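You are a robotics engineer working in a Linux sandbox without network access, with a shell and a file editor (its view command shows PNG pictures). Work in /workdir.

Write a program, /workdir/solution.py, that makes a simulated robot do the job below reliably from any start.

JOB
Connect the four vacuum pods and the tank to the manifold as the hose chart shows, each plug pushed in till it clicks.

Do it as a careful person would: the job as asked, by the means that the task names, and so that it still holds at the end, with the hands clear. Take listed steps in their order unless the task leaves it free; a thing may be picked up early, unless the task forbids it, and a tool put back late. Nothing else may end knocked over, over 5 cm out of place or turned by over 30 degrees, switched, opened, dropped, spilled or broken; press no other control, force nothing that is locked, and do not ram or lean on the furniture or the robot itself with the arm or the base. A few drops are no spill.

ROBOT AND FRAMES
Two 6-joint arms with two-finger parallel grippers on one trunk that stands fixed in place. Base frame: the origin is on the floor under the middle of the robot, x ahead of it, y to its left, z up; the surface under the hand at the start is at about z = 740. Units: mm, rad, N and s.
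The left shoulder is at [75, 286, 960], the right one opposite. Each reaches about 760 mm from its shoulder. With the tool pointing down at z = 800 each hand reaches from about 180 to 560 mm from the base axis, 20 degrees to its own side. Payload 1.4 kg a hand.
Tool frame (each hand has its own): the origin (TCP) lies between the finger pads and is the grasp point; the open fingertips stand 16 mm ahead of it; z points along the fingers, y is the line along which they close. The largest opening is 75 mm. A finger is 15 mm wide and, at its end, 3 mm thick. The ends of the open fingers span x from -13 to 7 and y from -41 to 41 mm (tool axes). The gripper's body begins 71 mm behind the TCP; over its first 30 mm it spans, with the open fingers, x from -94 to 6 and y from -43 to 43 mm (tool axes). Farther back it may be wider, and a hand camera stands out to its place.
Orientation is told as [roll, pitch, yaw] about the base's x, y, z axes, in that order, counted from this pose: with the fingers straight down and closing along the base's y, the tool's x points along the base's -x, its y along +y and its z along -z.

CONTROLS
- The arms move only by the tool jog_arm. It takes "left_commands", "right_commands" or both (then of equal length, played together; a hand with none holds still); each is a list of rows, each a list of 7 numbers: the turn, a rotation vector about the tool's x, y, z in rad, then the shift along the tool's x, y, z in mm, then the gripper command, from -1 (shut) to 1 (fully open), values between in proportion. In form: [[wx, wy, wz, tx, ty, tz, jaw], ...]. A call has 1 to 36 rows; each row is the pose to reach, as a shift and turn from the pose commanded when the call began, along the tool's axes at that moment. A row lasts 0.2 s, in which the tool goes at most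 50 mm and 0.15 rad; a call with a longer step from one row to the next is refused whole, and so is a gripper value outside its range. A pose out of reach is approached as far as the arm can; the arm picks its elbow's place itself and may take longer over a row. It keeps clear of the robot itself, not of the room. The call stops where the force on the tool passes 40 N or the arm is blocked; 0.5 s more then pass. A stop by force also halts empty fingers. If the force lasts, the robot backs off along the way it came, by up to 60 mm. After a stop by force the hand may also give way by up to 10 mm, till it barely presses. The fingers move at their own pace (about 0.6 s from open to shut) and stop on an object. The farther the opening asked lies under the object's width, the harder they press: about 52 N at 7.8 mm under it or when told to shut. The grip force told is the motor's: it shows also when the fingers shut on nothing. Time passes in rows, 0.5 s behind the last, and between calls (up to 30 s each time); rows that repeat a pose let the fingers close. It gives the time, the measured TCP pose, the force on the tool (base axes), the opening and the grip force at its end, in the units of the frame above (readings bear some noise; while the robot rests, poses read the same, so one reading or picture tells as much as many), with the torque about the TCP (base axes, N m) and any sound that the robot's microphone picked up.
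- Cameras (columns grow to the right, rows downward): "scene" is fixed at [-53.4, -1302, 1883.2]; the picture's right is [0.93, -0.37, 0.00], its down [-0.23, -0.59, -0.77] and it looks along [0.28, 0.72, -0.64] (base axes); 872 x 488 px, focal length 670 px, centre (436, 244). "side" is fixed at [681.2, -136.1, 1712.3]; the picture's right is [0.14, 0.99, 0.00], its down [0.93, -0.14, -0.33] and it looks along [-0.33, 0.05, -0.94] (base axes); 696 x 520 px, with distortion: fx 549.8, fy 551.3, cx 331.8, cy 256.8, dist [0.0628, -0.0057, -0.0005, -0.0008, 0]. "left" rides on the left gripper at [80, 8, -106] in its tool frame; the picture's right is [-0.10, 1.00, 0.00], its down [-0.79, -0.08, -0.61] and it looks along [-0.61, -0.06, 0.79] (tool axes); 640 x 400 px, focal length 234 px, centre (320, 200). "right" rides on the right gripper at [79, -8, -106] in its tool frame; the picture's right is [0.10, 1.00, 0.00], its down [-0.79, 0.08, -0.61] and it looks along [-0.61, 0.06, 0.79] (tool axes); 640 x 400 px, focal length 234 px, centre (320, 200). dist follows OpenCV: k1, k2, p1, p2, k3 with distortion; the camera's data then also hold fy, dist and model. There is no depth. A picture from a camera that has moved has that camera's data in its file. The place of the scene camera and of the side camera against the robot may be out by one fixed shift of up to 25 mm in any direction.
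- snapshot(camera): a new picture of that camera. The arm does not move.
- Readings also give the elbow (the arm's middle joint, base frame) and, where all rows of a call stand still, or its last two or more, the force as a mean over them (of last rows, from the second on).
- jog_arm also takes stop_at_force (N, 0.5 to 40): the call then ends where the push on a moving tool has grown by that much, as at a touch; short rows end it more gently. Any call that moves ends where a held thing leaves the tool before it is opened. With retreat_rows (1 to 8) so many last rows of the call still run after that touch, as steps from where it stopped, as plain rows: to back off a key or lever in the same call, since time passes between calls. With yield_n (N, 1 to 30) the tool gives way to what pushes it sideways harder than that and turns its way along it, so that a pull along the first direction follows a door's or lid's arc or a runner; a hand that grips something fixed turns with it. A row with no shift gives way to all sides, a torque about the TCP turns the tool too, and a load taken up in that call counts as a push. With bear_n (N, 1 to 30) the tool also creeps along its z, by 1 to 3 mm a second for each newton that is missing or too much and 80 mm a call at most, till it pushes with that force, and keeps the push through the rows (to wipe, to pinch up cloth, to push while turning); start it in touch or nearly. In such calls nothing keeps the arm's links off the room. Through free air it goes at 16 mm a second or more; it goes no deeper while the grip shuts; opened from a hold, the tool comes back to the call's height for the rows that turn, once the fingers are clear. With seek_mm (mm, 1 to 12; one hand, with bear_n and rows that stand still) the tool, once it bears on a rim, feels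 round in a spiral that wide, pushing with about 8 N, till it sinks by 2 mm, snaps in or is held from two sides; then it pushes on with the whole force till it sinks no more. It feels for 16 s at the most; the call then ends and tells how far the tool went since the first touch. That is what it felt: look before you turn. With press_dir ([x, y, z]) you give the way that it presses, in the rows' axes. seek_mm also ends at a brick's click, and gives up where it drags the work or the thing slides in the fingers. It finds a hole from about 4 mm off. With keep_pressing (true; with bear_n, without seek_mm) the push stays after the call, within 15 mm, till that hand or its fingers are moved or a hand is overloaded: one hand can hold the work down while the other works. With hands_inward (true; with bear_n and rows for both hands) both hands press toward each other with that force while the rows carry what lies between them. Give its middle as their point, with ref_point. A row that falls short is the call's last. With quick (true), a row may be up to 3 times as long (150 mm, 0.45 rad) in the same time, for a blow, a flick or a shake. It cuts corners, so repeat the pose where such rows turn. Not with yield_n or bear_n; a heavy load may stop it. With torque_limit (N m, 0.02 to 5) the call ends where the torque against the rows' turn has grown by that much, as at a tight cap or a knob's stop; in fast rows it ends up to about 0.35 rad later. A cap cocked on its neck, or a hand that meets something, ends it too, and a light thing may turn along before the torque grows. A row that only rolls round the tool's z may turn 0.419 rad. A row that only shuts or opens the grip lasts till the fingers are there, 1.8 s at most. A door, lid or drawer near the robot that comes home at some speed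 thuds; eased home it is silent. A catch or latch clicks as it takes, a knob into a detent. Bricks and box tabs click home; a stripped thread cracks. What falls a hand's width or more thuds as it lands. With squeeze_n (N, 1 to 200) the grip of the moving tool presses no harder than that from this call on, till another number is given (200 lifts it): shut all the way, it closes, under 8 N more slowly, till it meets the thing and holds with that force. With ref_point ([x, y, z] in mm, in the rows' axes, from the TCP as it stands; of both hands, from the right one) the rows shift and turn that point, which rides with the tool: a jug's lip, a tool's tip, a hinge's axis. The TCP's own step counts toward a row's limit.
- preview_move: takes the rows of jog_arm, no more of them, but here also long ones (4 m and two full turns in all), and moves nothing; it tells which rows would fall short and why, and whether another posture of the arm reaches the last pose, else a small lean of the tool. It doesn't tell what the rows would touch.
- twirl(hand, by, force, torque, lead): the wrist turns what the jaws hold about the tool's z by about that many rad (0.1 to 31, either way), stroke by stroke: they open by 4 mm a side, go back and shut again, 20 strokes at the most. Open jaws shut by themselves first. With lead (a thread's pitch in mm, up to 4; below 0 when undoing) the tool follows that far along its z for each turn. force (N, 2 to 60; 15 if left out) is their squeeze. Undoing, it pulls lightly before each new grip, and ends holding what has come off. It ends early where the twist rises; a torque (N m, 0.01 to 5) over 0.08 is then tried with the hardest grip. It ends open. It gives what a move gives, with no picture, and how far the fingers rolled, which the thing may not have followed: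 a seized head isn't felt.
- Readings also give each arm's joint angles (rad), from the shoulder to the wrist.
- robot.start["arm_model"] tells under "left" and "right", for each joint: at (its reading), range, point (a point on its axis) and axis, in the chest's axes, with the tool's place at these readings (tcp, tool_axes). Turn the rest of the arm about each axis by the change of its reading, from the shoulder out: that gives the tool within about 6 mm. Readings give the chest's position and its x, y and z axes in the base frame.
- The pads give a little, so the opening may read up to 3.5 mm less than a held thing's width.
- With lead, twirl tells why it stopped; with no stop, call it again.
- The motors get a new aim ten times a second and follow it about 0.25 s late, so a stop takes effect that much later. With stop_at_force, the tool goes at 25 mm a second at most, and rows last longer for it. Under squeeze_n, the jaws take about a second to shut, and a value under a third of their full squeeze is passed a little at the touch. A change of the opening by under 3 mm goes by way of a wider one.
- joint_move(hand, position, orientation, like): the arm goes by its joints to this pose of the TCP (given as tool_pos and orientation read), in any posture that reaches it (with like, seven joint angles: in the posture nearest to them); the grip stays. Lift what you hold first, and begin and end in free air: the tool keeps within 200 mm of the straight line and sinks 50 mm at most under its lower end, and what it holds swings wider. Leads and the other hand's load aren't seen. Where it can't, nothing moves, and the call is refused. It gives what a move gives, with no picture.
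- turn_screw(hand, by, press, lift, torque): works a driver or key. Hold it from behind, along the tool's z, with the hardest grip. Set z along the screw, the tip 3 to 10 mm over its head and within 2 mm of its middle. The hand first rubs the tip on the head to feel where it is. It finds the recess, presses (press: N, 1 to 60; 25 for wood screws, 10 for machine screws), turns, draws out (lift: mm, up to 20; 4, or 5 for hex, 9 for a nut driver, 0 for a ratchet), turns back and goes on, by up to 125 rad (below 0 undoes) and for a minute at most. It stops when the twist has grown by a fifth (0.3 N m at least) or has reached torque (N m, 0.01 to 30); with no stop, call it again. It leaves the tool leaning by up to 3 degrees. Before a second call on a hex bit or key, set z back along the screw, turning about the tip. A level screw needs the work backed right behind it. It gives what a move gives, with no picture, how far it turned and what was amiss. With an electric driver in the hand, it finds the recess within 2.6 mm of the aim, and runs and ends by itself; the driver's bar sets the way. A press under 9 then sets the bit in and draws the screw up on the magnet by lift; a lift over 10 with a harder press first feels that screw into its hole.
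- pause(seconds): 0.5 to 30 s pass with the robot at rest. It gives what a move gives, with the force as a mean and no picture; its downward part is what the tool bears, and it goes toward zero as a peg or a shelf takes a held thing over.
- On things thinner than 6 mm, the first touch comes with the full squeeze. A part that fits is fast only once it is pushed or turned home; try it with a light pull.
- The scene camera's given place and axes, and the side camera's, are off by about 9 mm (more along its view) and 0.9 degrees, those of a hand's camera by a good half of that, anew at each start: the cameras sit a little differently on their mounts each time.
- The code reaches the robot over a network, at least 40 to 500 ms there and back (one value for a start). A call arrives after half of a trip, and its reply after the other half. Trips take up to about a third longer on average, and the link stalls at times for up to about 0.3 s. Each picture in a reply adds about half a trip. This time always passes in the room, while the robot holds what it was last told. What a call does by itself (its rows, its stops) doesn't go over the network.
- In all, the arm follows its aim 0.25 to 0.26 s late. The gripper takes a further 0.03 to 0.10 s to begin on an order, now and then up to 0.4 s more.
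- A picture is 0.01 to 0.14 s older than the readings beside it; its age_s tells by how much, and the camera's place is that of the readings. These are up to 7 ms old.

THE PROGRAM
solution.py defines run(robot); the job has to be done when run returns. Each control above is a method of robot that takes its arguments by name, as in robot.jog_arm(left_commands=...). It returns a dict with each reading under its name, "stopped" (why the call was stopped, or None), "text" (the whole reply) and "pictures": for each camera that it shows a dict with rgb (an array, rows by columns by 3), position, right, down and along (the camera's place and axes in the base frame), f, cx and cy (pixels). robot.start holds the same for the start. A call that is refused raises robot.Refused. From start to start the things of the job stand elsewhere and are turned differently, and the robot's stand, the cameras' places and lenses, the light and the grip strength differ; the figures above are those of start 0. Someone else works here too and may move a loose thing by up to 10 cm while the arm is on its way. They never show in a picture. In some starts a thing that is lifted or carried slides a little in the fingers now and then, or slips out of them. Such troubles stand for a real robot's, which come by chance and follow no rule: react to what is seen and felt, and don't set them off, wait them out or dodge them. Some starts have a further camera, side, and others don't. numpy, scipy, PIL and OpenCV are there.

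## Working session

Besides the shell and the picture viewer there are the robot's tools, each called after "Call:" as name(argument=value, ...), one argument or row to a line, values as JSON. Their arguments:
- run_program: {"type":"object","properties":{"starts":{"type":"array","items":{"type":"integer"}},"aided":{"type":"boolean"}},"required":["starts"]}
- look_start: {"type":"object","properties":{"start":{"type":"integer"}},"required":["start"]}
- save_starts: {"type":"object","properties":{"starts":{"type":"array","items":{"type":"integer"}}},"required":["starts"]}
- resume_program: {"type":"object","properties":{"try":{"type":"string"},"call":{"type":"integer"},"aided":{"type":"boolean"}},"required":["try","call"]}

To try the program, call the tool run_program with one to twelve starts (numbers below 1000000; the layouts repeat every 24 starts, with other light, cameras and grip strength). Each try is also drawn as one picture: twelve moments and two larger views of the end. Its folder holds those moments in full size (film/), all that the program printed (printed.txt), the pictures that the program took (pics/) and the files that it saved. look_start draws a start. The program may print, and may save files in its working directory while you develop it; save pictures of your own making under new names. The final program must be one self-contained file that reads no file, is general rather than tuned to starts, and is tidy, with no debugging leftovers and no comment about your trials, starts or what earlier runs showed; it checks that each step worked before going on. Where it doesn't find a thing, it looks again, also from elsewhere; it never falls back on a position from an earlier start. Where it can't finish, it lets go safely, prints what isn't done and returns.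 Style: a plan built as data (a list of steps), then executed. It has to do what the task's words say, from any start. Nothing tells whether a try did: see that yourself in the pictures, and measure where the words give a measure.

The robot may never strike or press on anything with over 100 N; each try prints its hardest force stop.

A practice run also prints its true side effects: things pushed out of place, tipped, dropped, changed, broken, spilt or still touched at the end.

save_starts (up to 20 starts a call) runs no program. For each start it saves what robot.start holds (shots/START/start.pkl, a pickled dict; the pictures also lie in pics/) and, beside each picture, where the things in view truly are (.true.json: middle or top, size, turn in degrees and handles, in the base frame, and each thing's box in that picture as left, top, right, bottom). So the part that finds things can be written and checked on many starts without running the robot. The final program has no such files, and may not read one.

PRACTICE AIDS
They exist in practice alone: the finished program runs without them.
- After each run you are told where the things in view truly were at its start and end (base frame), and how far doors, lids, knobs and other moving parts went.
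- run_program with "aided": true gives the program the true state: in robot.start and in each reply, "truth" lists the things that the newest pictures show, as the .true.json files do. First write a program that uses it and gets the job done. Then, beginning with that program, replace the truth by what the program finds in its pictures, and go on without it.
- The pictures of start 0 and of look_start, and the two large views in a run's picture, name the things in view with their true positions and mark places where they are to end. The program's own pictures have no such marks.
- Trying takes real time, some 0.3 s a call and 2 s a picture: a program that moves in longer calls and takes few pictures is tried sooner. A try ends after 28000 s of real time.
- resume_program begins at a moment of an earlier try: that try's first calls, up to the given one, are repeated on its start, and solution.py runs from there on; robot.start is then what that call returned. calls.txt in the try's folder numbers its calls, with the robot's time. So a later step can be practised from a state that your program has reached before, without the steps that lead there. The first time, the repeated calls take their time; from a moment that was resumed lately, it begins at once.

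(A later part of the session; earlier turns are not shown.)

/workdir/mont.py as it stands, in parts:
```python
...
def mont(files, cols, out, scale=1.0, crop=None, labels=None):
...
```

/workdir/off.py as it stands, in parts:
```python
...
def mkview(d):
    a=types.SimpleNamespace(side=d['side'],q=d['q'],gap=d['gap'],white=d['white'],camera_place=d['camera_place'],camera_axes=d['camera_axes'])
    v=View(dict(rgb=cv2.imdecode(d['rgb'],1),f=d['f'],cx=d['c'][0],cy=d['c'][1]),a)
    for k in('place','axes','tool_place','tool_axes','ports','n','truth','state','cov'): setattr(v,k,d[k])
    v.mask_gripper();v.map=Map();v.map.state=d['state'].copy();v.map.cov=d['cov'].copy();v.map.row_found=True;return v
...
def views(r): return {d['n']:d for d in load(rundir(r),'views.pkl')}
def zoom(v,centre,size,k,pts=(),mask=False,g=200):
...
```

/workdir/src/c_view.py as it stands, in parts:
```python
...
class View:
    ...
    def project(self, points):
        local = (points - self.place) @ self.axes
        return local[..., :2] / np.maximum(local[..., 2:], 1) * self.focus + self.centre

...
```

```bash
cd /workdir && cat src/e_plug.py src/f_chart.py src/g_body.py src/h_grasp.py
```

```text
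# ---------------------------------------------------------------- plugs

PLUG = np.array([14.0, 7.5, 7.5])  # half sizes of a plug's body; its x points along the pin
PIN_TIP = 24.0
ROUNDING = 2.0
LYING = TABLE + PLUG[2]
CORNERS = np.array([(x, y, z) for x in (-1, 1) for y in (-1, 1) for z in (-1, 1)]) * (PLUG - ROUNDING)


class Plug(namedtuple("Plug", "colour place axes fit")):
    """A plug's pose, and the part of its outline that the pictures bear out."""

    @property
    def yaw(self):
        return np.arctan2(self.axes[1, 0], self.axes[0, 0])


def outline(eye, place, axes):
    """Points along a plug's outline as seen from the eye, and the outward normals there."""
    corners, sight = place + CORNERS @ axes.T, unit(place - eye)
    across = unit(np.cross(sight, [0.3, 0.5, 0.8]))
    local = (corners - eye) @ np.array([across, np.cross(sight, across), sight]).T
    hull = corners[cv2.convexHull((1000 * local[:, :2] / local[:, 2:]).astype(np.float32), returnPoints=False).ravel()]
    points, normals = [], []
    for a, b in zip(hull, np.roll(hull, -1, axis=0)):
        normal = np.cross(unit(a - eye), b - a)
        count = int(np.linalg.norm(normal) / 1.2) + 1
        normal = unit(normal + 1e-9) * np.sign(normal @ (a - place))
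        points.append(a + np.outer((np.arange(count) + 0.5) / count, b - a) + ROUNDING * normal)
        normals.append(np.tile(normal, (count, 1)))
    return np.vstack(points), np.vstack(normals)


def edge_offsets(view, colour, points, normals, span):
    """How far outward the colour's edge lies from each outline point, and whether it shows."""
    steps = np.linspace(-span, span, 25)
    share = view.at(view.share(colour), points[:, None] + normals[:, None] * steps[:, None])
    crossing = (share[:, :-1] >= 0.5) & (share[:, 1:] < 0.5)
    rows = np.arange(len(points))
    nearest = np.argmin(np.where(crossing, np.abs(steps[:-1] + steps[1:]), np.inf), axis=1)
    found = crossing[rows, nearest]
    inner, outer = share[rows, nearest], share[rows, nearest + 1]
    offsets = steps[nearest] + (steps[1] - steps[0]) * (inner - 0.5) / np.where(found, inner - outer, 1)
    return np.where(found, offsets, 0), found, np.isfinite(share[:, 12])


def fit_plug(views, guess, spread, spans=(7, 6, 4, 3, 2.5, 2, 2, 2)):
    """Fits a plug's outline to the views, as placed for the last of them.

    `spread` tells how far the guess may be out: shift and turn in the guess's own axes.
    Further unknowns are the blur's widening of the outline and a shift of each earlier view.
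    """
    weights = np.r_[spread, 0.3, [1.0] * 3 * (len(views) - 1)] ** -2.0
    unknown = np.zeros(len(weights))
    for span in spans:
        place, axes = guess.place + guess.axes @ unknown[:3], guess.axes @ turn(unknown[3:6])
        normal, gradient, agreed, shown = np.diag(weights), -weights * unknown, 0, 0
        for k, view in enumerate(reversed(views)):
            shift = slice(4 + 3 * k, 7 + 3 * k)
            centre = place + (unknown[shift] if k else 0)
            pixel = np.linalg.norm(centre - view.place) / view.focus
            points, normals = outline(view.place, centre, axes)
            offsets, found, visible = edge_offsets(view, guess.colour, points + normals * pixel * unknown[6], normals, span)
            slopes = np.zeros((len(points), len(unknown)))
            slopes[:, :3], slopes[:, 3:6] = normals @ guess.axes, np.cross(points - centre, normals) @ guess.axes
            slopes[:, 6] = pixel
            if k:
                slopes[:, shift] = normals
            trust = found / (1 + (offsets / (span / 5)) ** 2) / (span / 3 * max(pixel, 0.7)) ** 2
            normal += slopes.T @ (slopes * trust[:, None])
            gradient += slopes.T @ (trust * offsets)
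            agreed += np.sum(found & (np.abs(offsets) < max(0.8, 0.8 * pixel)))
            shown += max(visible.sum(), 20)
        unknown += np.linalg.solve(normal, gradient)
    return Plug(guess.colour, guess.place + guess.axes @ unknown[:3], guess.axes @ turn(unknown[3:6]), agreed / shown)


def follow_hose(view, colour, start, yaw, length, step=8.0):
    """The likeliest course of a hose from a point on, and how much of it shows."""
    bends = np.array([-0.22, -0.08, 0, 0.08, 0.22])
    paths, yaws, scores = start[None, None], np.array([yaw]), np.zeros(1)
    for _ in range(int(length / step)):
        yaws, scores = (yaws[:, None] + bends).ravel(), (scores[:, None] - 3 * bends ** 2).ravel()
        paths = np.repeat(paths, len(bends), axis=0)
        ends = paths[:, -1] + step * np.c_[np.cos(yaws), np.sin(yaws), 0 * yaws]
        sides = np.c_[-np.sin(yaws), np.cos(yaws), 0 * yaws][:, None] * np.array([-8.5, -2, 0, 2, 8.5])[:, None]
        across = view.at(view.share(colour), ends[:, None] + sides)
        scores = scores + np.nan_to_num(across @ [-0.4, 0.3, 0.4, 0.3, -0.4], nan=0.25)
        best = np.argsort(-scores)[:60]
        paths, yaws, scores = np.concatenate([paths, ends[:, None]], axis=1)[best], yaws[best], scores[best]
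    return paths[0], scores[0] / (paths.shape[1] - 1)


def hose_behind(view, plug, length):
    start = plug.place - (PLUG[0] + 7) * plug.axes[:, 0] - 2 * UP
    return follow_hose(view, plug.colour, start, plug.yaw + np.pi, length)


def spot_plugs(view, colour, level, wanted):
    """The plugs of a colour that lie at a level, at places for which `wanted` holds."""
    share = view.share(colour)
    depth = cv2.distanceTransform(((share > 0.5) & (view.blind == 0)).astype(np.uint8), cv2.DIST_L2, 5)
    rows, columns = np.nonzero((depth == cv2.dilate(depth, np.ones((7, 7)))) & (depth > 2.4))
    places = view.on_plane(np.c_[columns, rows].astype(float), level * UP, UP)
    radii = depth[rows, columns] * ((places - view.place) @ view.axes[:, 2]) / view.focus
    tried, plugs = [], []
    for k in np.argsort(-depth[rows, columns]):
        place = places[k]
        if not 5.3 < radii[k] < 17 or np.linalg.norm(place - view.place) > 520 or not wanted(place):
            continue
        if any(np.linalg.norm(place - other) < 16 for other in tried) or share[rows[k], columns[k]] < 0.8:
            continue
        tried.append(place)

        def contrast(axes):
            points, normals = outline(view.place, place, axes)
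            return np.mean(np.nan_to_num(view.at(share, points - 2 * normals) - view.at(share, points + 2 * normals)))

        axes = max((euler(0, 0, yaw) for yaw in np.arange(12) * np.pi / 12), key=contrast)
        plug = fit_plug([view], Plug(colour, place, axes, 0), [30, 30, 2, 0.25, 0.1, 1])
        ends = [plug, plug._replace(axes=plug.axes @ euler(0, 0, np.pi))]
        hoses = [hose_behind(view, end, 40)[1] for end in ends]
        if plug.fit > 0.55 and max(hoses) > 0.3 and abs(hoses[0] - hoses[1]) > 0.12:
            plugs.append(ends[np.argmax(hoses)])
    return plugs


def clutter(view, plug):
    """The part of the fingers' room on and beside a plug that other hoses take up."""
    room = np.array([[(x, y, 5 if abs(y) < 8 else -3) for y in range(-16, 17, 2)] for x in range(-8, 13, 2)])
    points = plug.place + room @ euler(0, 0, plug.yaw).T
    others = [view.at(view.share(colour), points) for colour in COLOURS if colour != plug.colour]
    return np.mean(np.nan_to_num(np.max(others, axis=0)) > 0.6)
# ---------------------------------------------------------------- the hose chart


def read_chart(view):
    """Counts the readings of the chart: the colours of the ten lines, in the order of PORTS.

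    A cut just under the drawn fixtures crosses every line once, so all cuts are tried.
    """
    readings = Counter()
    height, width = view.value.shape
    for slope in np.arange(-24, 25, 1.5):
        rgb = cv2.warpAffine(view.rgb, cv2.getRotationMatrix2D((width / 2, height / 4), slope, 1), (width, height * 2 // 3))
        rgb = cv2.blur(rgb, (1, 2))
        paper = cv2.morphologyEx(rgb, cv2.MORPH_CLOSE, np.ones((1, 9)))
        tint = rgb / np.maximum(paper, 0.05)
        ink = 1 - tint.min(2)
        lines = (ink == cv2.dilate(ink, np.ones((1, 5)))) & (ink > 0.13) & (paper.min(2) > 0.5)
        for row in np.nonzero(lines.sum(1) >= len(PORTS))[0]:
            columns = np.nonzero(lines[row])[0][::-1]
            tints = sum(tint[row, np.clip(columns + k, 0, width - 1)] for k in (-1, 0, 1)) / 3
            hue, saturation, value = cv2.cvtColor(tints[None], cv2.COLOR_RGB2HSV)[0].T
            nearest = np.abs((hue[:, None] - [*HUES.values()] + 180) % 360 - 180).argmin(1)
            colours = np.where(saturation * value < 0.5 * (1 - value), COLOURS.index("black"), nearest)
            for first in range(len(columns) - len(PORTS) + 1):
                found, gaps = colours[first:first + len(PORTS)], -np.diff(columns[first:first + len(PORTS)])
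                inner, outer = found[2:7], np.r_[found[:2], found[7:]]
                if len(set(inner)) == len(set(outer)) == len(COLOURS) and gaps[2:6].max() < np.r_[gaps[:2], gaps[6:]].min():
                    readings[tuple(COLOURS[k] for k in found)] += 1
    return readings
# ---------------------------------------------------------------- moving and looking

# A pose is [x, y, z, yaw, tilt, roll] of the TCP, where it truly is according to the map.


def pose_at(place, yaw=0.0, tilt=0.0, roll=0.0):
    return np.r_[place, yaw, tilt, roll]


def shifted(pose, by):
    return pose + np.r_[by, 0, 0, 0]


class Body:
    """Both arms, steered by the map's corrections to their readings."""

    def __init__(self, robot):
        self.robot, self.map = robot, Map()
        self.arms = [Arm(robot.start, side) for side in SIDES]
        self.heard = ""

    def take(self, reply):
        self.heard += str(reply.get("heard") or "")
        for arm in self.arms:
            arm.read(reply)

    def pose(self, arm):
        place, axes = arm.chain.pose(arm.q + self.map.offsets(arm.side))
        return pose_at(place, *tool_angles(axes))

    def play(self, aims, holds=0):
        """Sends each arm through its aims; False if the robot stopped on the way."""
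        aims = {arm: arm.in_steps(own) for arm, own in aims.items()}
        count = max(map(len, aims.values())) + holds
        for first in range(0, count, 36):
            reply = self.robot.jog_arm(**{
                f"{arm.side}_commands": arm.rows([own[min(k, len(own) - 1)] for k in range(first, min(first + 36, count))])
                for arm, own in aims.items()})
            self.take(reply)
            if reply["stopped"]:
                log("STOPPED", reply["stopped"], [self.pose(arm) for arm in aims])  #D
                for arm in aims:
                    arm.aim, arm.slack = arm.q, np.zeros(6)
                return False
        return True

    def course(self, arm, waypoints, pace):
        """Joint readings along straight lines through the poses, slowing down at the end."""
        offsets = self.map.offsets(arm.side)
        poses = np.array([self.pose(arm), *waypoints])
        legs = np.diff(poses, axis=0)
        marks = np.r_[0, np.cumsum(np.maximum(np.linalg.norm(legs[:, :3], axis=1) / pace,
                                              np.linalg.norm(legs[:, 3:], axis=1) / 0.12) + 1e-6)]
        times = marks[-1] - np.r_[np.arange(0.4, marks[-1] - 0.2)[::-1], 0]
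        postures = [arm.q + offsets]
        for time in times:
            pose = np.array([np.interp(time, marks, column) for column in poses.T])
            postures.append(arm.chain.angles(pose[:3], tool_axes(*pose[3:]), postures[-1])[0])
        return [q - offsets for q in postures[1:]]

    def travel(self, routes, pace=40.0):
        return self.play({arm: arm.lead(self.course(arm, route, pace)) for arm, route in routes.items()}, holds=1)

    def go(self, arm, *waypoints, pace=25.0):
        return self.travel({arm: waypoints}, pace)

    def miss(self, arm, pose):
        return (self.pose(arm) - pose)[:3]

    def grip(self, arm, opening):
        arm.opening = opening
        self.play({arm: [arm.aim]})
        return arm.gap

    def snapshot(self, arm, still=0.4):
        """A picture that goes with the arm's readings to within `still` mm."""
        picture = self.robot.snapshot(camera=arm.side)["pictures"][arm.side]
        for _ in range(3):
            if arm.drift(picture) < still:
                break
            log("drift", arm.drift(picture))  #D
            self.take(self.robot.pause(seconds=0.5))
            if arm.drift(picture) >= still:
                picture = self.robot.snapshot(camera=arm.side)["pictures"][arm.side]
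        return View(picture, arm)

    def look(self, arm, ports=(), still=0.4):
        view = self.snapshot(arm, still)
        view.ports = self.map.see(view, list(ports))
        keep_view(view, self)  #D
        return view
# ---------------------------------------------------------------- ways to take a plug

AHEAD = 5.0  # a held plug's middle lies this far before the TCP
LEAN = np.radians(35)
TANK_LEAN = np.radians(42)  # keeps the fingers' roots off the tank
FIXTURES = [(PORTS[name], half_width, height) for name, half_width, height in (
    ("POD 1", 36, 60), ("POD 2", 36, 60), ("C", 114, 60), ("POD 3", 36, 60), ("POD 4", 36, 60), ("TANK", 38, 145))]
CAMERA_BOX = np.array([(x, y, z) for x in (-30, 0, 30) for y in (-22, 22) for z in (0, -21, -42)], float)


def holding(place, axes, tilt):
    """The pose of a hand that holds a plug lying so, with the fingertips just clear of the bench."""
    above = FINGERTIP[0] * np.sin(tilt) + FINGERTIP[2] * np.cos(tilt) - PLUG[2] + 1
    return pose_at(place + axes @ [-AHEAD, 0, above], *tool_angles(axes @ tool_axes(0, tilt)))


def hand_points(arm, pose, opening):
    levels = (FINGER + [0, opening / 2, 0]).reshape(-1, 4, 3)
    finger = np.vstack([np.linspace(a, b, 5).reshape(-1, 3) for a, b in zip(levels, levels[1:])])
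    points = np.vstack([finger, finger * [1, -1, 1], PALM, arm.camera_place + CAMERA_BOX @ arm.camera_axes.T])
    return pose[:3] + points @ tool_axes(*pose[3:]).T


def clearance(row, points, filled):
    """How far the points keep from the fixtures, the plugs in them and what stands behind."""
    local = (points - row.port("C")) @ euler(0, 0, row.yaw) + (PORT_HEIGHT - TABLE) * UP
    boxes = [((40, y, height / 2), (40, half_width, height / 2)) for y, half_width, height in FIXTURES]
    boxes += [((-20, PORTS[name], PORT_HEIGHT - TABLE), (20, 8, 8)) for name in filled]
    boxes += [((330, 0, 140), (200, 900, 140))]
    middles, halves = np.array(boxes).transpose(1, 0, 2)
    return (np.abs(local[:, None] - middles) - halves).max(2).min()


class Grasp(namedtuple("Grasp", "arm tilt skew roll")):
    """How an arm takes a plug. Where skew or roll differ from zero, the fingers turn the plug."""

    @property
    def opening(self):
        return 28 + 20 * abs(self.skew)

    @property
    def cost(self):
        return 5 * abs(self.skew) + 8 * abs(self.roll)

    def pose(self, plug):
        pose = holding(plug.place, euler(self.roll, 0, plug.yaw + self.skew), self.tilt)
        return shifted(pose, 8 * abs(self.roll) * UP)


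def lean_for(port):
    return TANK_LEAN if port == "TANK" else LEAN


def arms_for(body, port):
    """The arms that reach a port, the nearer one first."""
    place, axes = body.map.port(port), euler(0, 0, body.map.yaw)
    poses = [holding(place + axes @ offset, axes, lean_for(port)) for offset in ([-85, 0, 50], [-65, 0, 0], [5, 0, 0])]
    arms = sorted(body.arms, key=lambda arm: -SIDES[arm.side] * place[1])
    return [arm for arm in arms if all(arm.chain.reaches(pose) for pose in poses)]


def find_grasp(row, arms, plug, port, filled):
    """The plainest way for one of the arms to take the plug so that it can go into the port."""
    grasps = [Grasp(arm, lean_for(port), skew, roll) for arm in arms
              for skew in (0, 0.2, -0.2, 0.42, -0.42) for roll in (0, 0.3, -0.3)]
    for grasp in sorted(grasps, key=lambda grasp: grasp.cost):
        pose = grasp.pose(plug)
        if clearance(row, hand_points(grasp.arm, pose, grasp.opening), filled) > 2 and all(
                grasp.arm.chain.reaches(shifted(pose, height * UP)) for height in (0, 80)):
            return grasp
    return None
```

```bash
cd /workdir && cat src/i_job.py rec.py calls.py mont.py; ls runs start0/pics
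```

```text
# ---------------------------------------------------------------- the job

Step = namedtuple("Step", "colour port other_port")

# Places to look from, as x, y outward, z and tilt in degrees; both hands go there mirrored.
SURVEY = [(310, 380, 920, 0), (320, 380, 900, 35), (320, 170, 900, 35), (300, 270, 930, 20), (340, 200, 880, 30)]
VANTAGES = [(300, 200, 1000, 0), (370, 370, 960, 0), (270, 360, 980, -10), (390, 150, 950, 0)]
PARKED = (270, 400, 1020, 0)
CARRYING = TABLE + 85
NUDGES = [(0, 0), (0, 0), (0, 2), (0, -2), (2.2, 0), (-2.2, 0), (0, 4), (0, -4)]  # sideways and up


class Unfinished(Exception):
    """The job can't be taken any further."""


def mirrored(arm, x, y, z, tilt):
    return pose_at([x, y * SIDES[arm.side], z], tilt=np.radians(tilt))


class Job:
    def __init__(self, robot):
        self.body = Body(robot)
        self.map, self.arms = self.body.map, self.body.arms
        self.start = robot.start
        self.filled = set()
        self.failures = Counter()

    @property
    def open_ports(self):
        return [name for name in PORTS if name not in self.filled]

    def spread(self, *where):
        """Takes both hands, wide open, to mirrored places."""
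        for arm in self.arms:
            arm.opening = WIDE_OPEN
        self.body.travel({arm: [mirrored(arm, *where)] for arm in self.arms})

    # ------------------------------------------------------------ making the plan

    def survey(self):
        """Finds each camera's place against its fingers and the row of ports."""
        views = {arm: [View(self.start["pictures"][arm.side], arm)] for arm in self.arms}
        unsure, waiting, sightings = set(self.arms), [], Counter()
        for count, where in enumerate(SURVEY, 1):
            self.spread(*where)
            for arm in self.arms:
                views[arm].append(self.body.snapshot(arm, still=1.5))
                waiting.insert(0, views[arm][-1])
            if count < 3:
                continue
            unsure = {arm for arm in unsure if not self.map.see_fingertips(views[arm])}
            while waiting and not unsure:
                view = waiting.pop(0)
                sightings[view.arm] += len(self.map.see(view, self.open_ports))
                keep_view(view, self.body)  #D
            log("survey", self.map.state[36:], list(sightings.values()))  #D
            if all(sightings[arm] >= 8 for arm in self.arms):
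                return
        raise Unfinished("the ports were not found")

    def read_chart(self):
        """The colour of hose for each port."""
        readings = Counter()
        x, y, _ = self.map.port("C")
        for back, aside, z, tilt in ((110, 150, 1010, 57), (60, 130, 990, 62), (130, 220, 1030, 55), (40, 170, 1000, 60)):
            places = {arm: [max(x - back, 350), SIDES[arm.side] * max(aside + SIDES[arm.side] * y, 110), z] for arm in self.arms}
            self.body.travel({arm: [pose_at(place, tilt=np.radians(tilt))] for arm, place in places.items()})
            for arm in self.arms:
                readings += read_chart(self.body.look(arm, still=5))
            log("chart", readings.most_common(3))  #D
            for reading, count in readings.most_common(1):
                if count >= 5 and count >= 0.7 * sum(readings.values()):
                    return dict(zip(PORTS, reading))
        raise Unfinished("the hose chart could not be read")

    def make_plan(self):
        self.survey()
        colours = self.read_chart()
        return [Step(colours[port], port, other) for port in PORTS for other in PORTS
                if other != port and colours[other] == colours[port]]

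    # ------------------------------------------------------------ choosing what comes next

    def loose_plugs(self, view, colour, near=None):
        def wanted(place):
            return place[0] > 120 and self.map.depth(place) < 60 and (near is None or np.linalg.norm(place - near) < 140)

        return [plug for plug in spot_plugs(view, colour, LYING, wanted) if not self.is_seated(view, plug)]

    def is_seated(self, view, plug):
        """Whether what looks like a plug on the bench is really one in a port."""
        middles = self.map.ports(self.filled) - PLUG[0] * self.map.inward if self.filled else np.zeros((0, 3))
        return bool((np.linalg.norm(np.cross(middles - view.place, unit(plug.place - view.place)), axis=1) < 14).any())

    def plug_for(self, step, ends):
        """The loose end that belongs in the step's port, so that the hose won't cross itself."""
        side = np.sign(PORTS[step.port] - PORTS[step.other_port])
        if len(ends) > 1:
            return max(ends[:2], key=lambda end: side * end[0].place[1])
        if ends and (step.other_port in self.filled or side * np.sin(ends[0][0].yaw) > 0):
            return ends[0]
        return None

    def choose(self, steps):
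        """Looks over the bench for the step that promises best; gives it with its plug and grasp."""
        found = {step.colour: [] for step in steps}
        for where in VANTAGES:
            self.spread(*where)
            for view in [self.body.look(arm, still=3) for arm in self.arms]:
                for colour, ends in found.items():
                    for plug in self.loose_plugs(view, colour):
                        if all(np.linalg.norm(plug.place - other.place) > 50 for other, _ in ends):
                            ends.append((plug, clutter(view, plug)))
                    ends.sort(key=lambda end: -end[0].fit)
            choices = []
            for step in steps:
                end = self.plug_for(step, found[step.colour])
                grasp = end and find_grasp(self.map, arms_for(self.body, step.port), end[0], step.port, self.filled)
                if grasp:
                    spans = [np.linalg.norm(other.place - self.map.port(step.port)) for other, _ in found[step.colour] if other is not end[0]]
                    cost = grasp.cost + 15 * end[1] + 3 * self.failures[step] + max(0, 350 - min(spans, default=350)) / 60
                    choices.append((cost - (step.other_port in self.filled), step, end[0], grasp))
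                log("  option", step.colour, step.port, end and (end[0].place.round(), round(np.degrees(end[0].yaw)), round(end[1], 2)), grasp and (grasp.arm.side, grasp.skew, grasp.roll, round(choices[-1][0], 1)))  #D
            if choices:
                return min(choices, key=lambda choice: choice[0])[1:]
        raise Unfinished("no plug that is left could be found and reached")

    # ------------------------------------------------------------ taking a plug

    def hover(self, arm, pose):
        """Brings the hand down to a pose from above, while the other one gets out of the way."""
        here = self.body.pose(arm)
        route = [pose] if here[2] < pose[2] + 40 else [shifted(pose, 40 * UP), pose]
        self.body.travel({other: route if other is arm else [mirrored(other, *PARKED)] for other in self.arms})

    def pick(self, step, plug, grasp):
        """Takes the plug and lifts it; gives its pose in the tool's frame, or None."""
        body, arm = self.body, grasp.arm
        for _ in range(3):
            arm.opening = 50
            self.hover(arm, shifted(grasp.pose(plug), 80 * UP))
            high = body.look(arm, still=0.6)
            expected = plug
            plug = min(self.loose_plugs(high, plug.colour, plug.place), default=None,
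                       key=lambda other: np.linalg.norm(other.place - expected.place))
            grasp = plug and find_grasp(self.map, [arm], plug, step.port, self.filled)
            log("high", show(plug), grasp and grasp[1:])  #D
            if not grasp:
                return None
            if np.linalg.norm(plug.place - expected.place) < 30 and abs(wrap(plug.yaw - expected.yaw)) < 0.4:
                break
        arm.opening = grasp.opening
        body.go(arm, shifted(grasp.pose(plug), 60 * UP), shifted(grasp.pose(plug), 28 * UP))
        low = body.look(arm)
        plug = fit_plug([high, low], plug, [10, 10, 5, 0.3, 0.2, 0.2])
        log("low", show(plug), clutter(low, plug), true(plug))  #D
        if plug.fit < 0.4:
            return None
        pose = grasp.pose(plug)
        body.go(arm, shifted(pose, 9 * UP))
        body.go(arm, pose)
        log("down", body.miss(arm, pose))  #D
        gap = body.grip(arm, 0)
        pose = body.pose(arm)
        axes = tool_axes(*pose[3:])
        along = unit((plug.axes[:, 0] @ axes) * [1, 0, 1])
        held = Plug(plug.colour, ((plug.place - pose[:3]) @ axes) * [1, 0, 1], np.c_[along, [0, 1, 0], np.cross(along, [0, 1, 0])], 1)
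        log("gap", gap)  #D
        if not 11.5 < gap < 16.5:
            self.let_go(arm)
            return None
        return held

    def let_go(self, arm):
        self.body.grip(arm, 30)
        pose = self.body.pose(arm)
        self.body.go(arm, shifted(pose, 30 * UP), shifted(pose, max(CARRYING + 30 - pose[2], 40) * UP - 20 * self.map.inward))

    # ------------------------------------------------------------ plugging it in

    def facing(self, held, port, gap, aside=0.0, above=0.0):
        """The pose that brings the pin's tip so far before the port."""
        tilt = np.arctan2(held.axes[2, 0], -held.axes[0, 0])
        tilt = np.clip(tilt, lean_for(port) - (0 if port == "TANK" else 0.14), lean_for(port) + 0.12)
        tip = self.map.port(port) + euler(0, 0, self.map.yaw) @ [-gap, aside, above]
        return pose_at(tip - tool_axes(self.map.yaw, tilt) @ (held.place + PIN_TIP * held.axes[:, 0]), self.map.yaw, tilt)

    def see_held(self, view, held):
        """The held plug's pose in the tool's frame as the view shows it."""
        guess = held._replace(place=view.tool_place + view.tool_axes @ held.place, axes=view.tool_axes @ held.axes)
        plug = fit_plug([view], guess, [2, 0.7, 2, 0.02, 0.06, 0.02], spans=(5, 4, 3, 2, 2, 2))
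        log("held", show(held), "->", show(plug._replace(place=(plug.place - view.tool_place) @ view.tool_axes, axes=view.tool_axes.T @ plug.axes)), show(plug), true(plug))  #D
        return plug._replace(place=(plug.place - view.tool_place) @ view.tool_axes, axes=view.tool_axes.T @ plug.axes)

    def carry(self, arm, held, port):
        """Lifts the plug and takes it to where the port shows beside the fingers."""
        lifted = self.body.pose(arm)
        lifted[2] = max(CARRYING, lifted[2] + 20)
        clear = shifted(lifted, -max(self.map.depth(lifted[:3]) + 80, 0) * self.map.inward)
        aside = 36 * np.sign(lifted[1] - self.map.port(port)[1])
        return self.body.go(arm, lifted, clear, self.facing(held, port, 60, aside, 35), pace=30)

    def push(self, arm):
        """Presses the plug home from where its pin touches; True at the click."""
        body, inward = self.body, self.map.inward
        base, jacobian = arm.aim, arm.chain.solve(arm.q)[2]
        per_newton = GIVE * (inward @ jacobian[:3]) / 1000
        body.heard = ""
        start = body.pose(arm)  #D
        for force in (4, 10, 16, 20, 23, 26, 29):
            moved = body.play({arm: [base + force * per_newton]})
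            log("push", force, body.miss(arm, start), body.heard, true(body.pose(arm)))  #D
            if "snap" in body.heard or not moved:
                break
        clicked = "snap" in body.heard
        if clicked:
            base = base + np.linalg.solve(jacobian, np.r_[6 * inward, 0, 0, 0])
        if moved:
            body.play({arm: [base + rest * force * per_newton for rest in (0.7, 0.4, 0.15, 0)]})
        return clicked

    def insert(self, arm, held, port):
        """Lines the held plug up with the port and pushes it in; True once it has clicked."""
        body = self.body
        view = body.look(arm, self.open_ports)
        log("aside", view.ports, self.map.port(port))  #D
        self.see_held(view, held)  #D
        for aside, above in NUDGES:
            if not 11.5 < arm.gap < 16.5:
                return False
            sight = self.facing(held, port, 42, -2 * SIDES[arm.side], -2)
            body.go(arm, sight)
            if np.abs(body.miss(arm, sight)[1:]).max() > 2:
                body.go(arm, sight)
            view = body.look(arm, self.open_ports)
            log("slit", view.ports, self.map.port(port), body.miss(arm, sight))  #D
            seen = self.see_held(view, held)
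            if seen.fit < 0.3:
                return False
            for gap in (18, 6, -3):
                pose = self.facing(seen, port, gap, aside, above)
                body.go(arm, pose)
                log("near", gap, body.miss(arm, pose), true(pose))  #D
            if self.push(arm):
                return True
            body.go(arm, shifted(pose, -25 * self.map.inward))
        return False

    def put_down(self, arm):
        pose = self.body.pose(arm)
        clear = shifted(pose, -max(self.map.depth(pose[:3]) + 90, 0) * self.map.inward)
        self.body.go(arm, clear, shifted(clear, (TABLE + 26 - clear[2]) * UP))
        self.let_go(arm)

    def connect(self, step, plug, grasp):
        log("STEP", step, grasp.arm.side, show(plug))  #D
        held = self.pick(step, plug, grasp)
        if held is None:
            return False
        if self.carry(grasp.arm, held, step.port) and self.insert(grasp.arm, held, step.port):
            self.let_go(grasp.arm)
            return True
        self.put_down(grasp.arm)
        return False

    def execute(self, plan):
        while sum(self.failures.values()) < 6:
            pending = [step for step in plan if step.port not in self.filled]
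            if not pending:
                return
            step, plug, grasp = self.choose(pending)
            if self.connect(step, plug, grasp):
                self.filled.add(step.port)
            else:
                self.failures[step] += 1
            log("RESULT", step.port, step.port in self.filled)  #D
        raise Unfinished("too many attempts failed")


def run(robot):
    robot = begin(robot)  #D
    job = Job(robot)
    try:
        job.execute(job.make_plan())
    except Unfinished as reason:
        print(f"Not done: {reason}; still open: {', '.join(job.open_ports)}")
    job.spread(*PARKED)
    log("END", job.open_ports, dict(job.failures))  #D
"""dev only: records every call with its reply"""
import pickle,sys,time,cv2,numpy as np
def pack(r,pics=True):
    r=dict(r);r.pop('text',None)
    r['pictures']={k:{**p,'rgb':cv2.imencode('.png',p['rgb'])[1] if pics else None} for k,p in r.get('pictures',{}).items() if k in('left','right')}
    return r
def unpack(r):
    r=dict(r);r['pictures']={k:{**p,'rgb':cv2.imdecode(p['rgb'],1)} for k,p in r['pictures'].items()};return r
class Rec:
    def __init__(s,robot):
        s.r=robot;s.start=robot.start;s.Refused=robot.Refused;s.f=open('rec.pkl','wb');s.n=0;s.last=robot.start;s.t=0;s.truth=None
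        pickle.dump(('start',{},pack(robot.start)),s.f);sys.stdout=open('log.txt','w',1)
    def __getattr__(s,name):
        def f(**kw):
            r=getattr(s.r,name)(**kw);s.n+=1;s.last=r;s.t=r.get('t',s.t);s.truth=r.get('truth',s.truth);pickle.dump((name,kw,pack(r,False)),s.f);s.f.flush()
            if r.get('heard'): print('%d %.0f'%(s.n,s.t),'HEARD',r['heard'])
            return r
        return f
def load(d,name='rec.pkl'):
    out=[];f=open(d+'/'+name,'rb')
    while True:
        try: out.append(pickle.load(f))
        except Exception: return out
import sys; sys.path.insert(0,'/workdir')
from off import *
L=load(rundir(sys.argv[1]));sd=sys.argv[2];std={'t','stopped','pictures','truth','chest position','chest axes'}
for i in range(int(sys.argv[3]),int(sys.argv[4])+1):
    n,k,r=L[i]
    if n!='jog_arm': continue
    rows=k.get(sd+'_commands')
    print(i,r['t'],len(rows) if rows else 0,np.array(rows[-1]).round(2) if rows else '',r[sd+'_tool_pos'],r[sd+'_joint angles'],r[sd+'_contact_force'],r['stopped'],{a:b for a,b in r.items() if a not in std and not a.startswith(('left','right'))})
    if len(sys.argv)>5 and rows: print(np.array(rows))
import cv2, numpy as np, sys
def mont(files, cols, out, scale=1.0, crop=None, labels=None):
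    ims=[]
    for i,f in enumerate(files):
        im=cv2.imread(f) if isinstance(f,str) else f
        if im is None: im=np.zeros((100,100,3),np.uint8)
        if crop: im=im[crop[1]:crop[3],crop[0]:crop[2]]
        if scale!=1: im=cv2.resize(im,None,fx=scale,fy=scale,interpolation=cv2.INTER_AREA if scale<1 else cv2.INTER_CUBIC)
        im=im.copy()
        if labels: cv2.putText(im,str(labels[i]),(4,16),0,0.5,(255,0,255),2)
        ims.append(im)
    h=max(i.shape[0] for i in ims); w=max(i.shape[1] for i in ims)
    rows=(len(ims)+cols-1)//cols
    M=np.zeros((rows*h,cols*w,3),np.uint8)
    for i,im in enumerate(ims):
        r,c=divmod(i,cols); M[r*h:r*h+im.shape[0],c*w:c*w+im.shape[1]]=im
    cv2.imwrite(out,M)
runs:
003_start0
004_start0
005_start0
005_start6
006_start0
007_start0
008_start0
009_start0
010_start0
011_start0
012_start0
013_start0
014_start0
014_start1
014_start10
014_start11
014_start2
014_start3
014_start4
014_start5
014_start6
014_start7
014_start8
014_start9
015_start0
015_start3
015_start6
016_start0
017_start0

start0/pics:
000_left.json
000_left.png
000_right.json
000_right.png
000_scene.json
000_scene.png
000_side.json
000_side.png
```

View /workdir/start0/pics/000_scene.png

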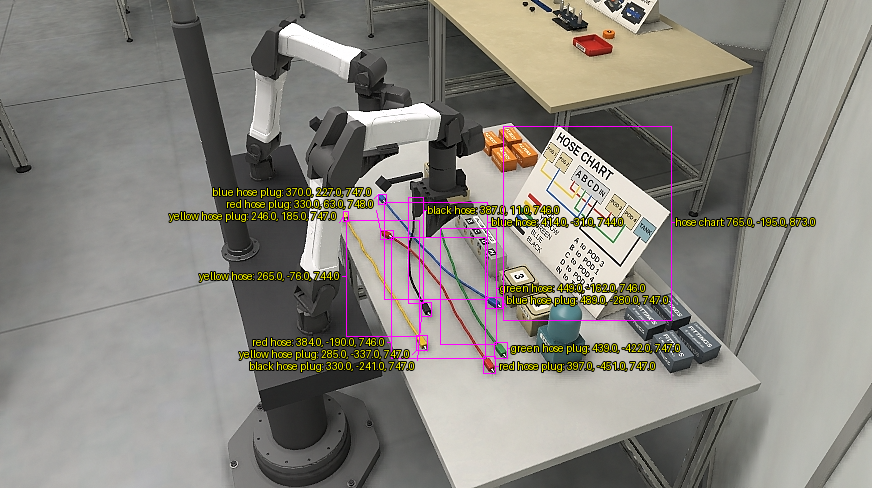

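View /workdir/start0/pics/000_side.png

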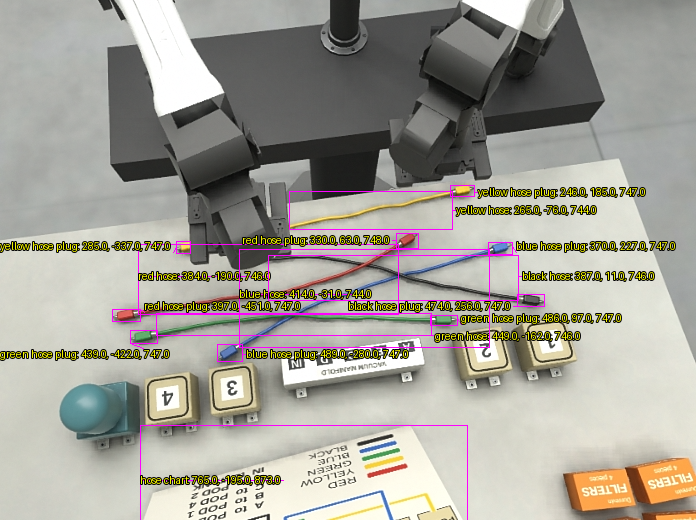

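```bash
cd /workdir && grep -n "held\|slit\|aside\|near\|push\|gap\|STEP\|RESULT" runs/015_start3/log.txt | head -70
```

```text
13:15 22 STEP Step(colour='red', port='A', other_port='POD 3') right red [290.2 197.3 747.3] yaw 93.0 pitch -1.7 fit 1.00
23:34 48 gap 14.20
27:42 58 aside ['D', 'IN', 'C', 'B', 'A', 'POD 2', 'POD 1'] [421.1 116.3 771.0]
28:42 58 held red [ 3.9  0.0 12.8] yaw -180.0 pitch 33.6 fit 1.00 -> red [ 3.5  0.2 12.2] yaw -179.8 pitch 34.1 fit 0.34 red [335.9 149.0 795.8] yaw 0.9 pitch -0.5 fit 0.34 TRUE [329.0, 148.0, 798.0] 90
32:50 66 slit ['D', 'C', 'B', 'IN', 'POD 2', 'POD 1'] [421.1 116.4 771.0] [ 1.0  0.5 -0.6]
33:50 66 held red [ 3.9  0.0 12.8] yaw -180.0 pitch 33.6 fit 1.00 -> red [ 3.6  0.1 12.2] yaw -179.9 pitch 34.1 fit 0.34 red [356.0 118.6 769.1] yaw -0.5 pitch -0.4 fit 0.34 TRUE [350.0, 117.0, 771.0] 90
34:51 69 near 18 [-0.7  1.1  2.1] TRUE [373.0, 116.0, 777.0] 90
35:52 70 near 6 [ 1.0  0.3 -0.1] TRUE [386.0, 116.0, 775.0] 90
36:53 71 near -3 [-0.5  0.1 -0.6] TRUE [393.0, 116.0, 774.0] 90
37:54 72 push 4 [ 5.2 -1.0  0.8]  TRUE [398.0, 115.0, 774.0] 91
38:55 73 push 10 [ 7.4 -1.5  1.6]  TRUE [398.0, 115.0, 775.0] 91
39:56 74 push 16 [10.3 -2.1  1.3]  TRUE [399.0, 115.0, 773.0] 92
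40:57 76 push 20 [12.4 -2.7  2.0]  TRUE [399.0, 115.0, 773.0] 92
41:58 77 push 23 [13.4 -3.0  2.4]  TRUE [399.0, 115.0, 773.0] 92
42:59 78 push 26 [15.6 -3.3  1.6]  TRUE [400.0, 115.0, 772.0] 91
43:60 79 push 29 [18.9 -3.2  1.9]  TRUE [403.0, 115.0, 771.0] 92
47:70 90 slit ['POD 2', 'B', 'C', 'D', 'IN', 'POD 1'] [421.1 116.3 771.0] [0.5 0.8 0.2]
48:70 90 held red [ 3.9  0.0 12.8] yaw -180.0 pitch 33.6 fit 1.00 -> red [ 3.6  0.2 11.9] yaw -180.0 pitch 34.2 fit 0.32 red [355.3 119.3 770.1] yaw 0.4 pitch -1.3 fit 0.32 TRUE [349.0, 118.0, 772.0] 89
49:71 92 near 18 [-0.8 -0.1  1.5] TRUE [371.0, 116.0, 776.0] 91
50:72 93 near 6 [ 0.9 -0.0  0.4] TRUE [385.0, 116.0, 775.0] 91
51:73 95 near -3 [ 0.5 -0.3 -0.2] TRUE [393.0, 116.0, 774.0] 90
52:74 96 push 4 [ 4.8 -0.1  2.1]  TRUE [397.0, 117.0, 776.0] 91
53:75 97 push 10 [ 7.0 -0.6  2.7]  TRUE [397.0, 117.0, 776.0] 91
54:76 98 push 16 [ 9.3 -1.2  3.2]  TRUE [397.0, 117.0, 776.0] 91
55:77 99 push 20 [10.8 -1.4  3.8]  TRUE [398.0, 117.0, 776.0] 91
56:78 100 push 23 [11.9 -1.7  4.0]  TRUE [398.0, 117.0, 776.0] 91
57:79 101 push 26 [13.1 -2.4  4.1]  TRUE [398.0, 117.0, 776.0] 91
58:80 102 push 29 [14.3 -2.7  4.8]  TRUE [398.0, 117.0, 776.0] 91
62:90 114 slit ['D', 'C', 'B', 'IN', 'POD 2', 'POD 1'] [421.1 116.4 771.0] [0.7 0.8 0.6]
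63:90 114 held red [ 3.9  0.0 12.8] yaw -180.0 pitch 33.6 fit 1.00 -> red [ 3.6  0.2 12.0] yaw -179.9 pitch 34.1 fit 0.32 red [355.7 119.2 770.5] yaw -0.0 pitch -0.3 fit 0.32 TRUE [349.0, 118.0, 773.0] 90
64:91 116 near 18 [-0.2 -0.8  2.3] TRUE [373.0, 115.0, 779.0] 90
65:92 117 near 6 [ 0.3  0.7 -0.0] TRUE [385.0, 117.0, 776.0] 90
66:93 118 near -3 [-0.7 -1.2  0.1] TRUE [392.0, 115.0, 777.0] 90
67:94 120 push 4 [ 5.4 -0.2  1.5]  TRUE [397.0, 115.0, 778.0] 91
68:95 121 push 10 [ 8.0 -1.1  1.9]  TRUE [397.0, 115.0, 778.0] 91
69:96 122 push 16 [ 9.8 -1.4  2.8]  TRUE [398.0, 115.0, 778.0] 91
70:97 123 push 20 [11.4 -1.8  3.3]  TRUE [398.0, 115.0, 778.0] 91
71:98 124 push 23 [12.7 -2.5  3.7]  TRUE [398.0, 115.0, 778.0] 91
72:99 125 push 26 [13.7 -2.8  4.1]  TRUE [398.0, 115.0, 778.0] 91
73:100 126 push 29 [14.6 -3.2  4.3]  TRUE [398.0, 115.0, 778.0] 91
77:109 137 slit ['IN', 'D', 'C', 'B', 'POD 2', 'POD 1'] [421.1 116.3 771.0] [ 0.4 -0.9  0.5]
78:109 137 held red [ 3.9  0.0 12.8] yaw -180.0 pitch 33.6 fit 1.00 -> red [ 3.6  0.2 11.9] yaw -179.8 pitch 34.2 fit 0.32 red [355.4 117.4 770.4] yaw -0.3 pitch -0.5 fit 0.32 TRUE [349.0, 116.0, 772.0] 90
79:110 139 near 18 [2.6 0.1 2.6] TRUE [374.0, 117.0, 775.0] 91
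80:111 140 near 6 [-1.2 -0.0  0.4] TRUE [382.0, 117.0, 773.0] 90
81:112 141 near -3 [ 0.6  0.4 -0.2] TRUE [393.0, 117.0, 772.0] 90
82:113 142 push 4 [5.2 0.7 1.4]  TRUE [397.0, 118.0, 773.0] 91
83:114 144 push 10 [ 9.4 -2.5  0.3]  TRUE [400.0, 115.0, 771.0] 92
84:115 145 push 16 [13.4 -2.4  1.1]  TRUE [402.0, 115.0, 771.0] 92
85:116 146 push 20 [15.5 -3.2  2.1]  TRUE [403.0, 115.0, 771.0] 92
86:117 147 push 23 [17.0 -3.6  2.4]  TRUE [403.0, 115.0, 771.0] 92
87:118 148 push 26 [18.2 -4.0  2.7]  TRUE [403.0, 115.0, 771.0] 92
88:119 149 push 29 [19.1 -4.4  3.1]  TRUE [403.0, 115.0, 771.0] 92
92:129 160 slit ['POD 1', 'B', 'C', 'D', 'POD 2', 'IN'] [421.1 116.3 771.0] [-0.2  0.1 -1.2]
93:129 160 held red [ 3.9  0.0 12.8] yaw -180.0 pitch 33.6 fit 1.00 -> red [ 3.7  0.3 11.9] yaw -179.8 pitch 34.2 fit 0.32 red [354.5 118.6 768.6] yaw 0.2 pitch -1.1 fit 0.32 TRUE [348.0, 117.0, 771.0] 89
94:130 162 near 18 [ 0.2 -0.4  2.5] TRUE [372.0, 119.0, 777.0] 90
95:131 164 near 6 [-1.4  0.0 -0.3] TRUE [383.0, 119.0, 774.0] 90
96:132 165 near -3 [ 1.7 -1.8 -1.1] TRUE [395.0, 117.0, 773.0] 91
97:133 166 push 4 [ 4.0 -0.4  1.4]  TRUE [397.0, 117.0, 774.0] 91
98:134 167 push 10 [ 6.6 -1.2  2.1]  TRUE [398.0, 117.0, 774.0] 91
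99:135 168 push 16 [ 8.5 -1.7  2.7]  TRUE [398.0, 117.0, 775.0] 91
100:136 169 push 20 [10.0 -1.9  3.0]  TRUE [398.0, 117.0, 774.0] 91
101:137 170 push 23 [13.5 -3.9  1.7]  TRUE [401.0, 115.0, 772.0] 91
102:138 172 push 26 [16.1 -3.6  1.8]  TRUE [403.0, 115.0, 772.0] 91
103:139 173 push 29 [17.5 -4.4  2.1]  TRUE [403.0, 115.0, 772.0] 91
107:149 184 slit ['POD 2', 'B', 'C', 'D', 'IN', 'POD 1'] [421.1 116.3 771.0] [-2.1 -0.9  1.1]
108:149 184 held red [ 3.9  0.0 12.8] yaw -180.0 pitch 33.6 fit 1.00 -> red [ 3.6  0.2 11.8] yaw -179.8 pitch 34.2 fit 0.32 red [352.5 117.5 771.0] yaw -0.1 pitch -1.3 fit 0.32 TRUE [346.0, 116.0, 773.0] 89
109:150 186 near 18 [ 0.0 -2.9  1.7] TRUE [372.0, 111.0, 776.0] 90
110:151 187 near 6 [-1.9  1.7 -0.4] TRUE [381.0, 116.0, 774.0] 90
111:152 189 near -3 [ 1.6 -0.5  0.4] TRUE [394.0, 114.0, 775.0] 91
112:153 190 push 4 [4.2 0.7 1.6]  TRUE [397.0, 115.0, 776.0] 91
```

```bash
cd /workdir && cat > t5.py <<'E'
from off import *
ims=[];lab=[]
for r,ns in (('015_start3',(42,50,277,285)),('015_start0',(39,68,143,152)),('015_start6',(60,115,156))):
    V=views(r)
    for n in ns:
        if n not in V: print(r,n,'missing',list(V));continue
        v=mkview(V[n]);c=v.project(v.tool_place)
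        ims.append(zoom(v,c+[0,-8],(64,72),6));lab.append(f'{r[-1]}:{n} {v.arm.side} {v.gap}')
mont(ims,4,'v/a.png',labels=lab)
E
python t5.py
```

```text
015_start6 156 missing [9, 11, 12, 14, 15, 19, 22, 33, 41, 60, 79, 94, 115, 128, 142, 158, 170, 171, 177, 185, 192, 193, 201, 209, 220, 229, 234, 235, 243, 251, 262, 270, 275, 276, 284, 286, 287, 295, 303, 310, 311, 315, 319]
```

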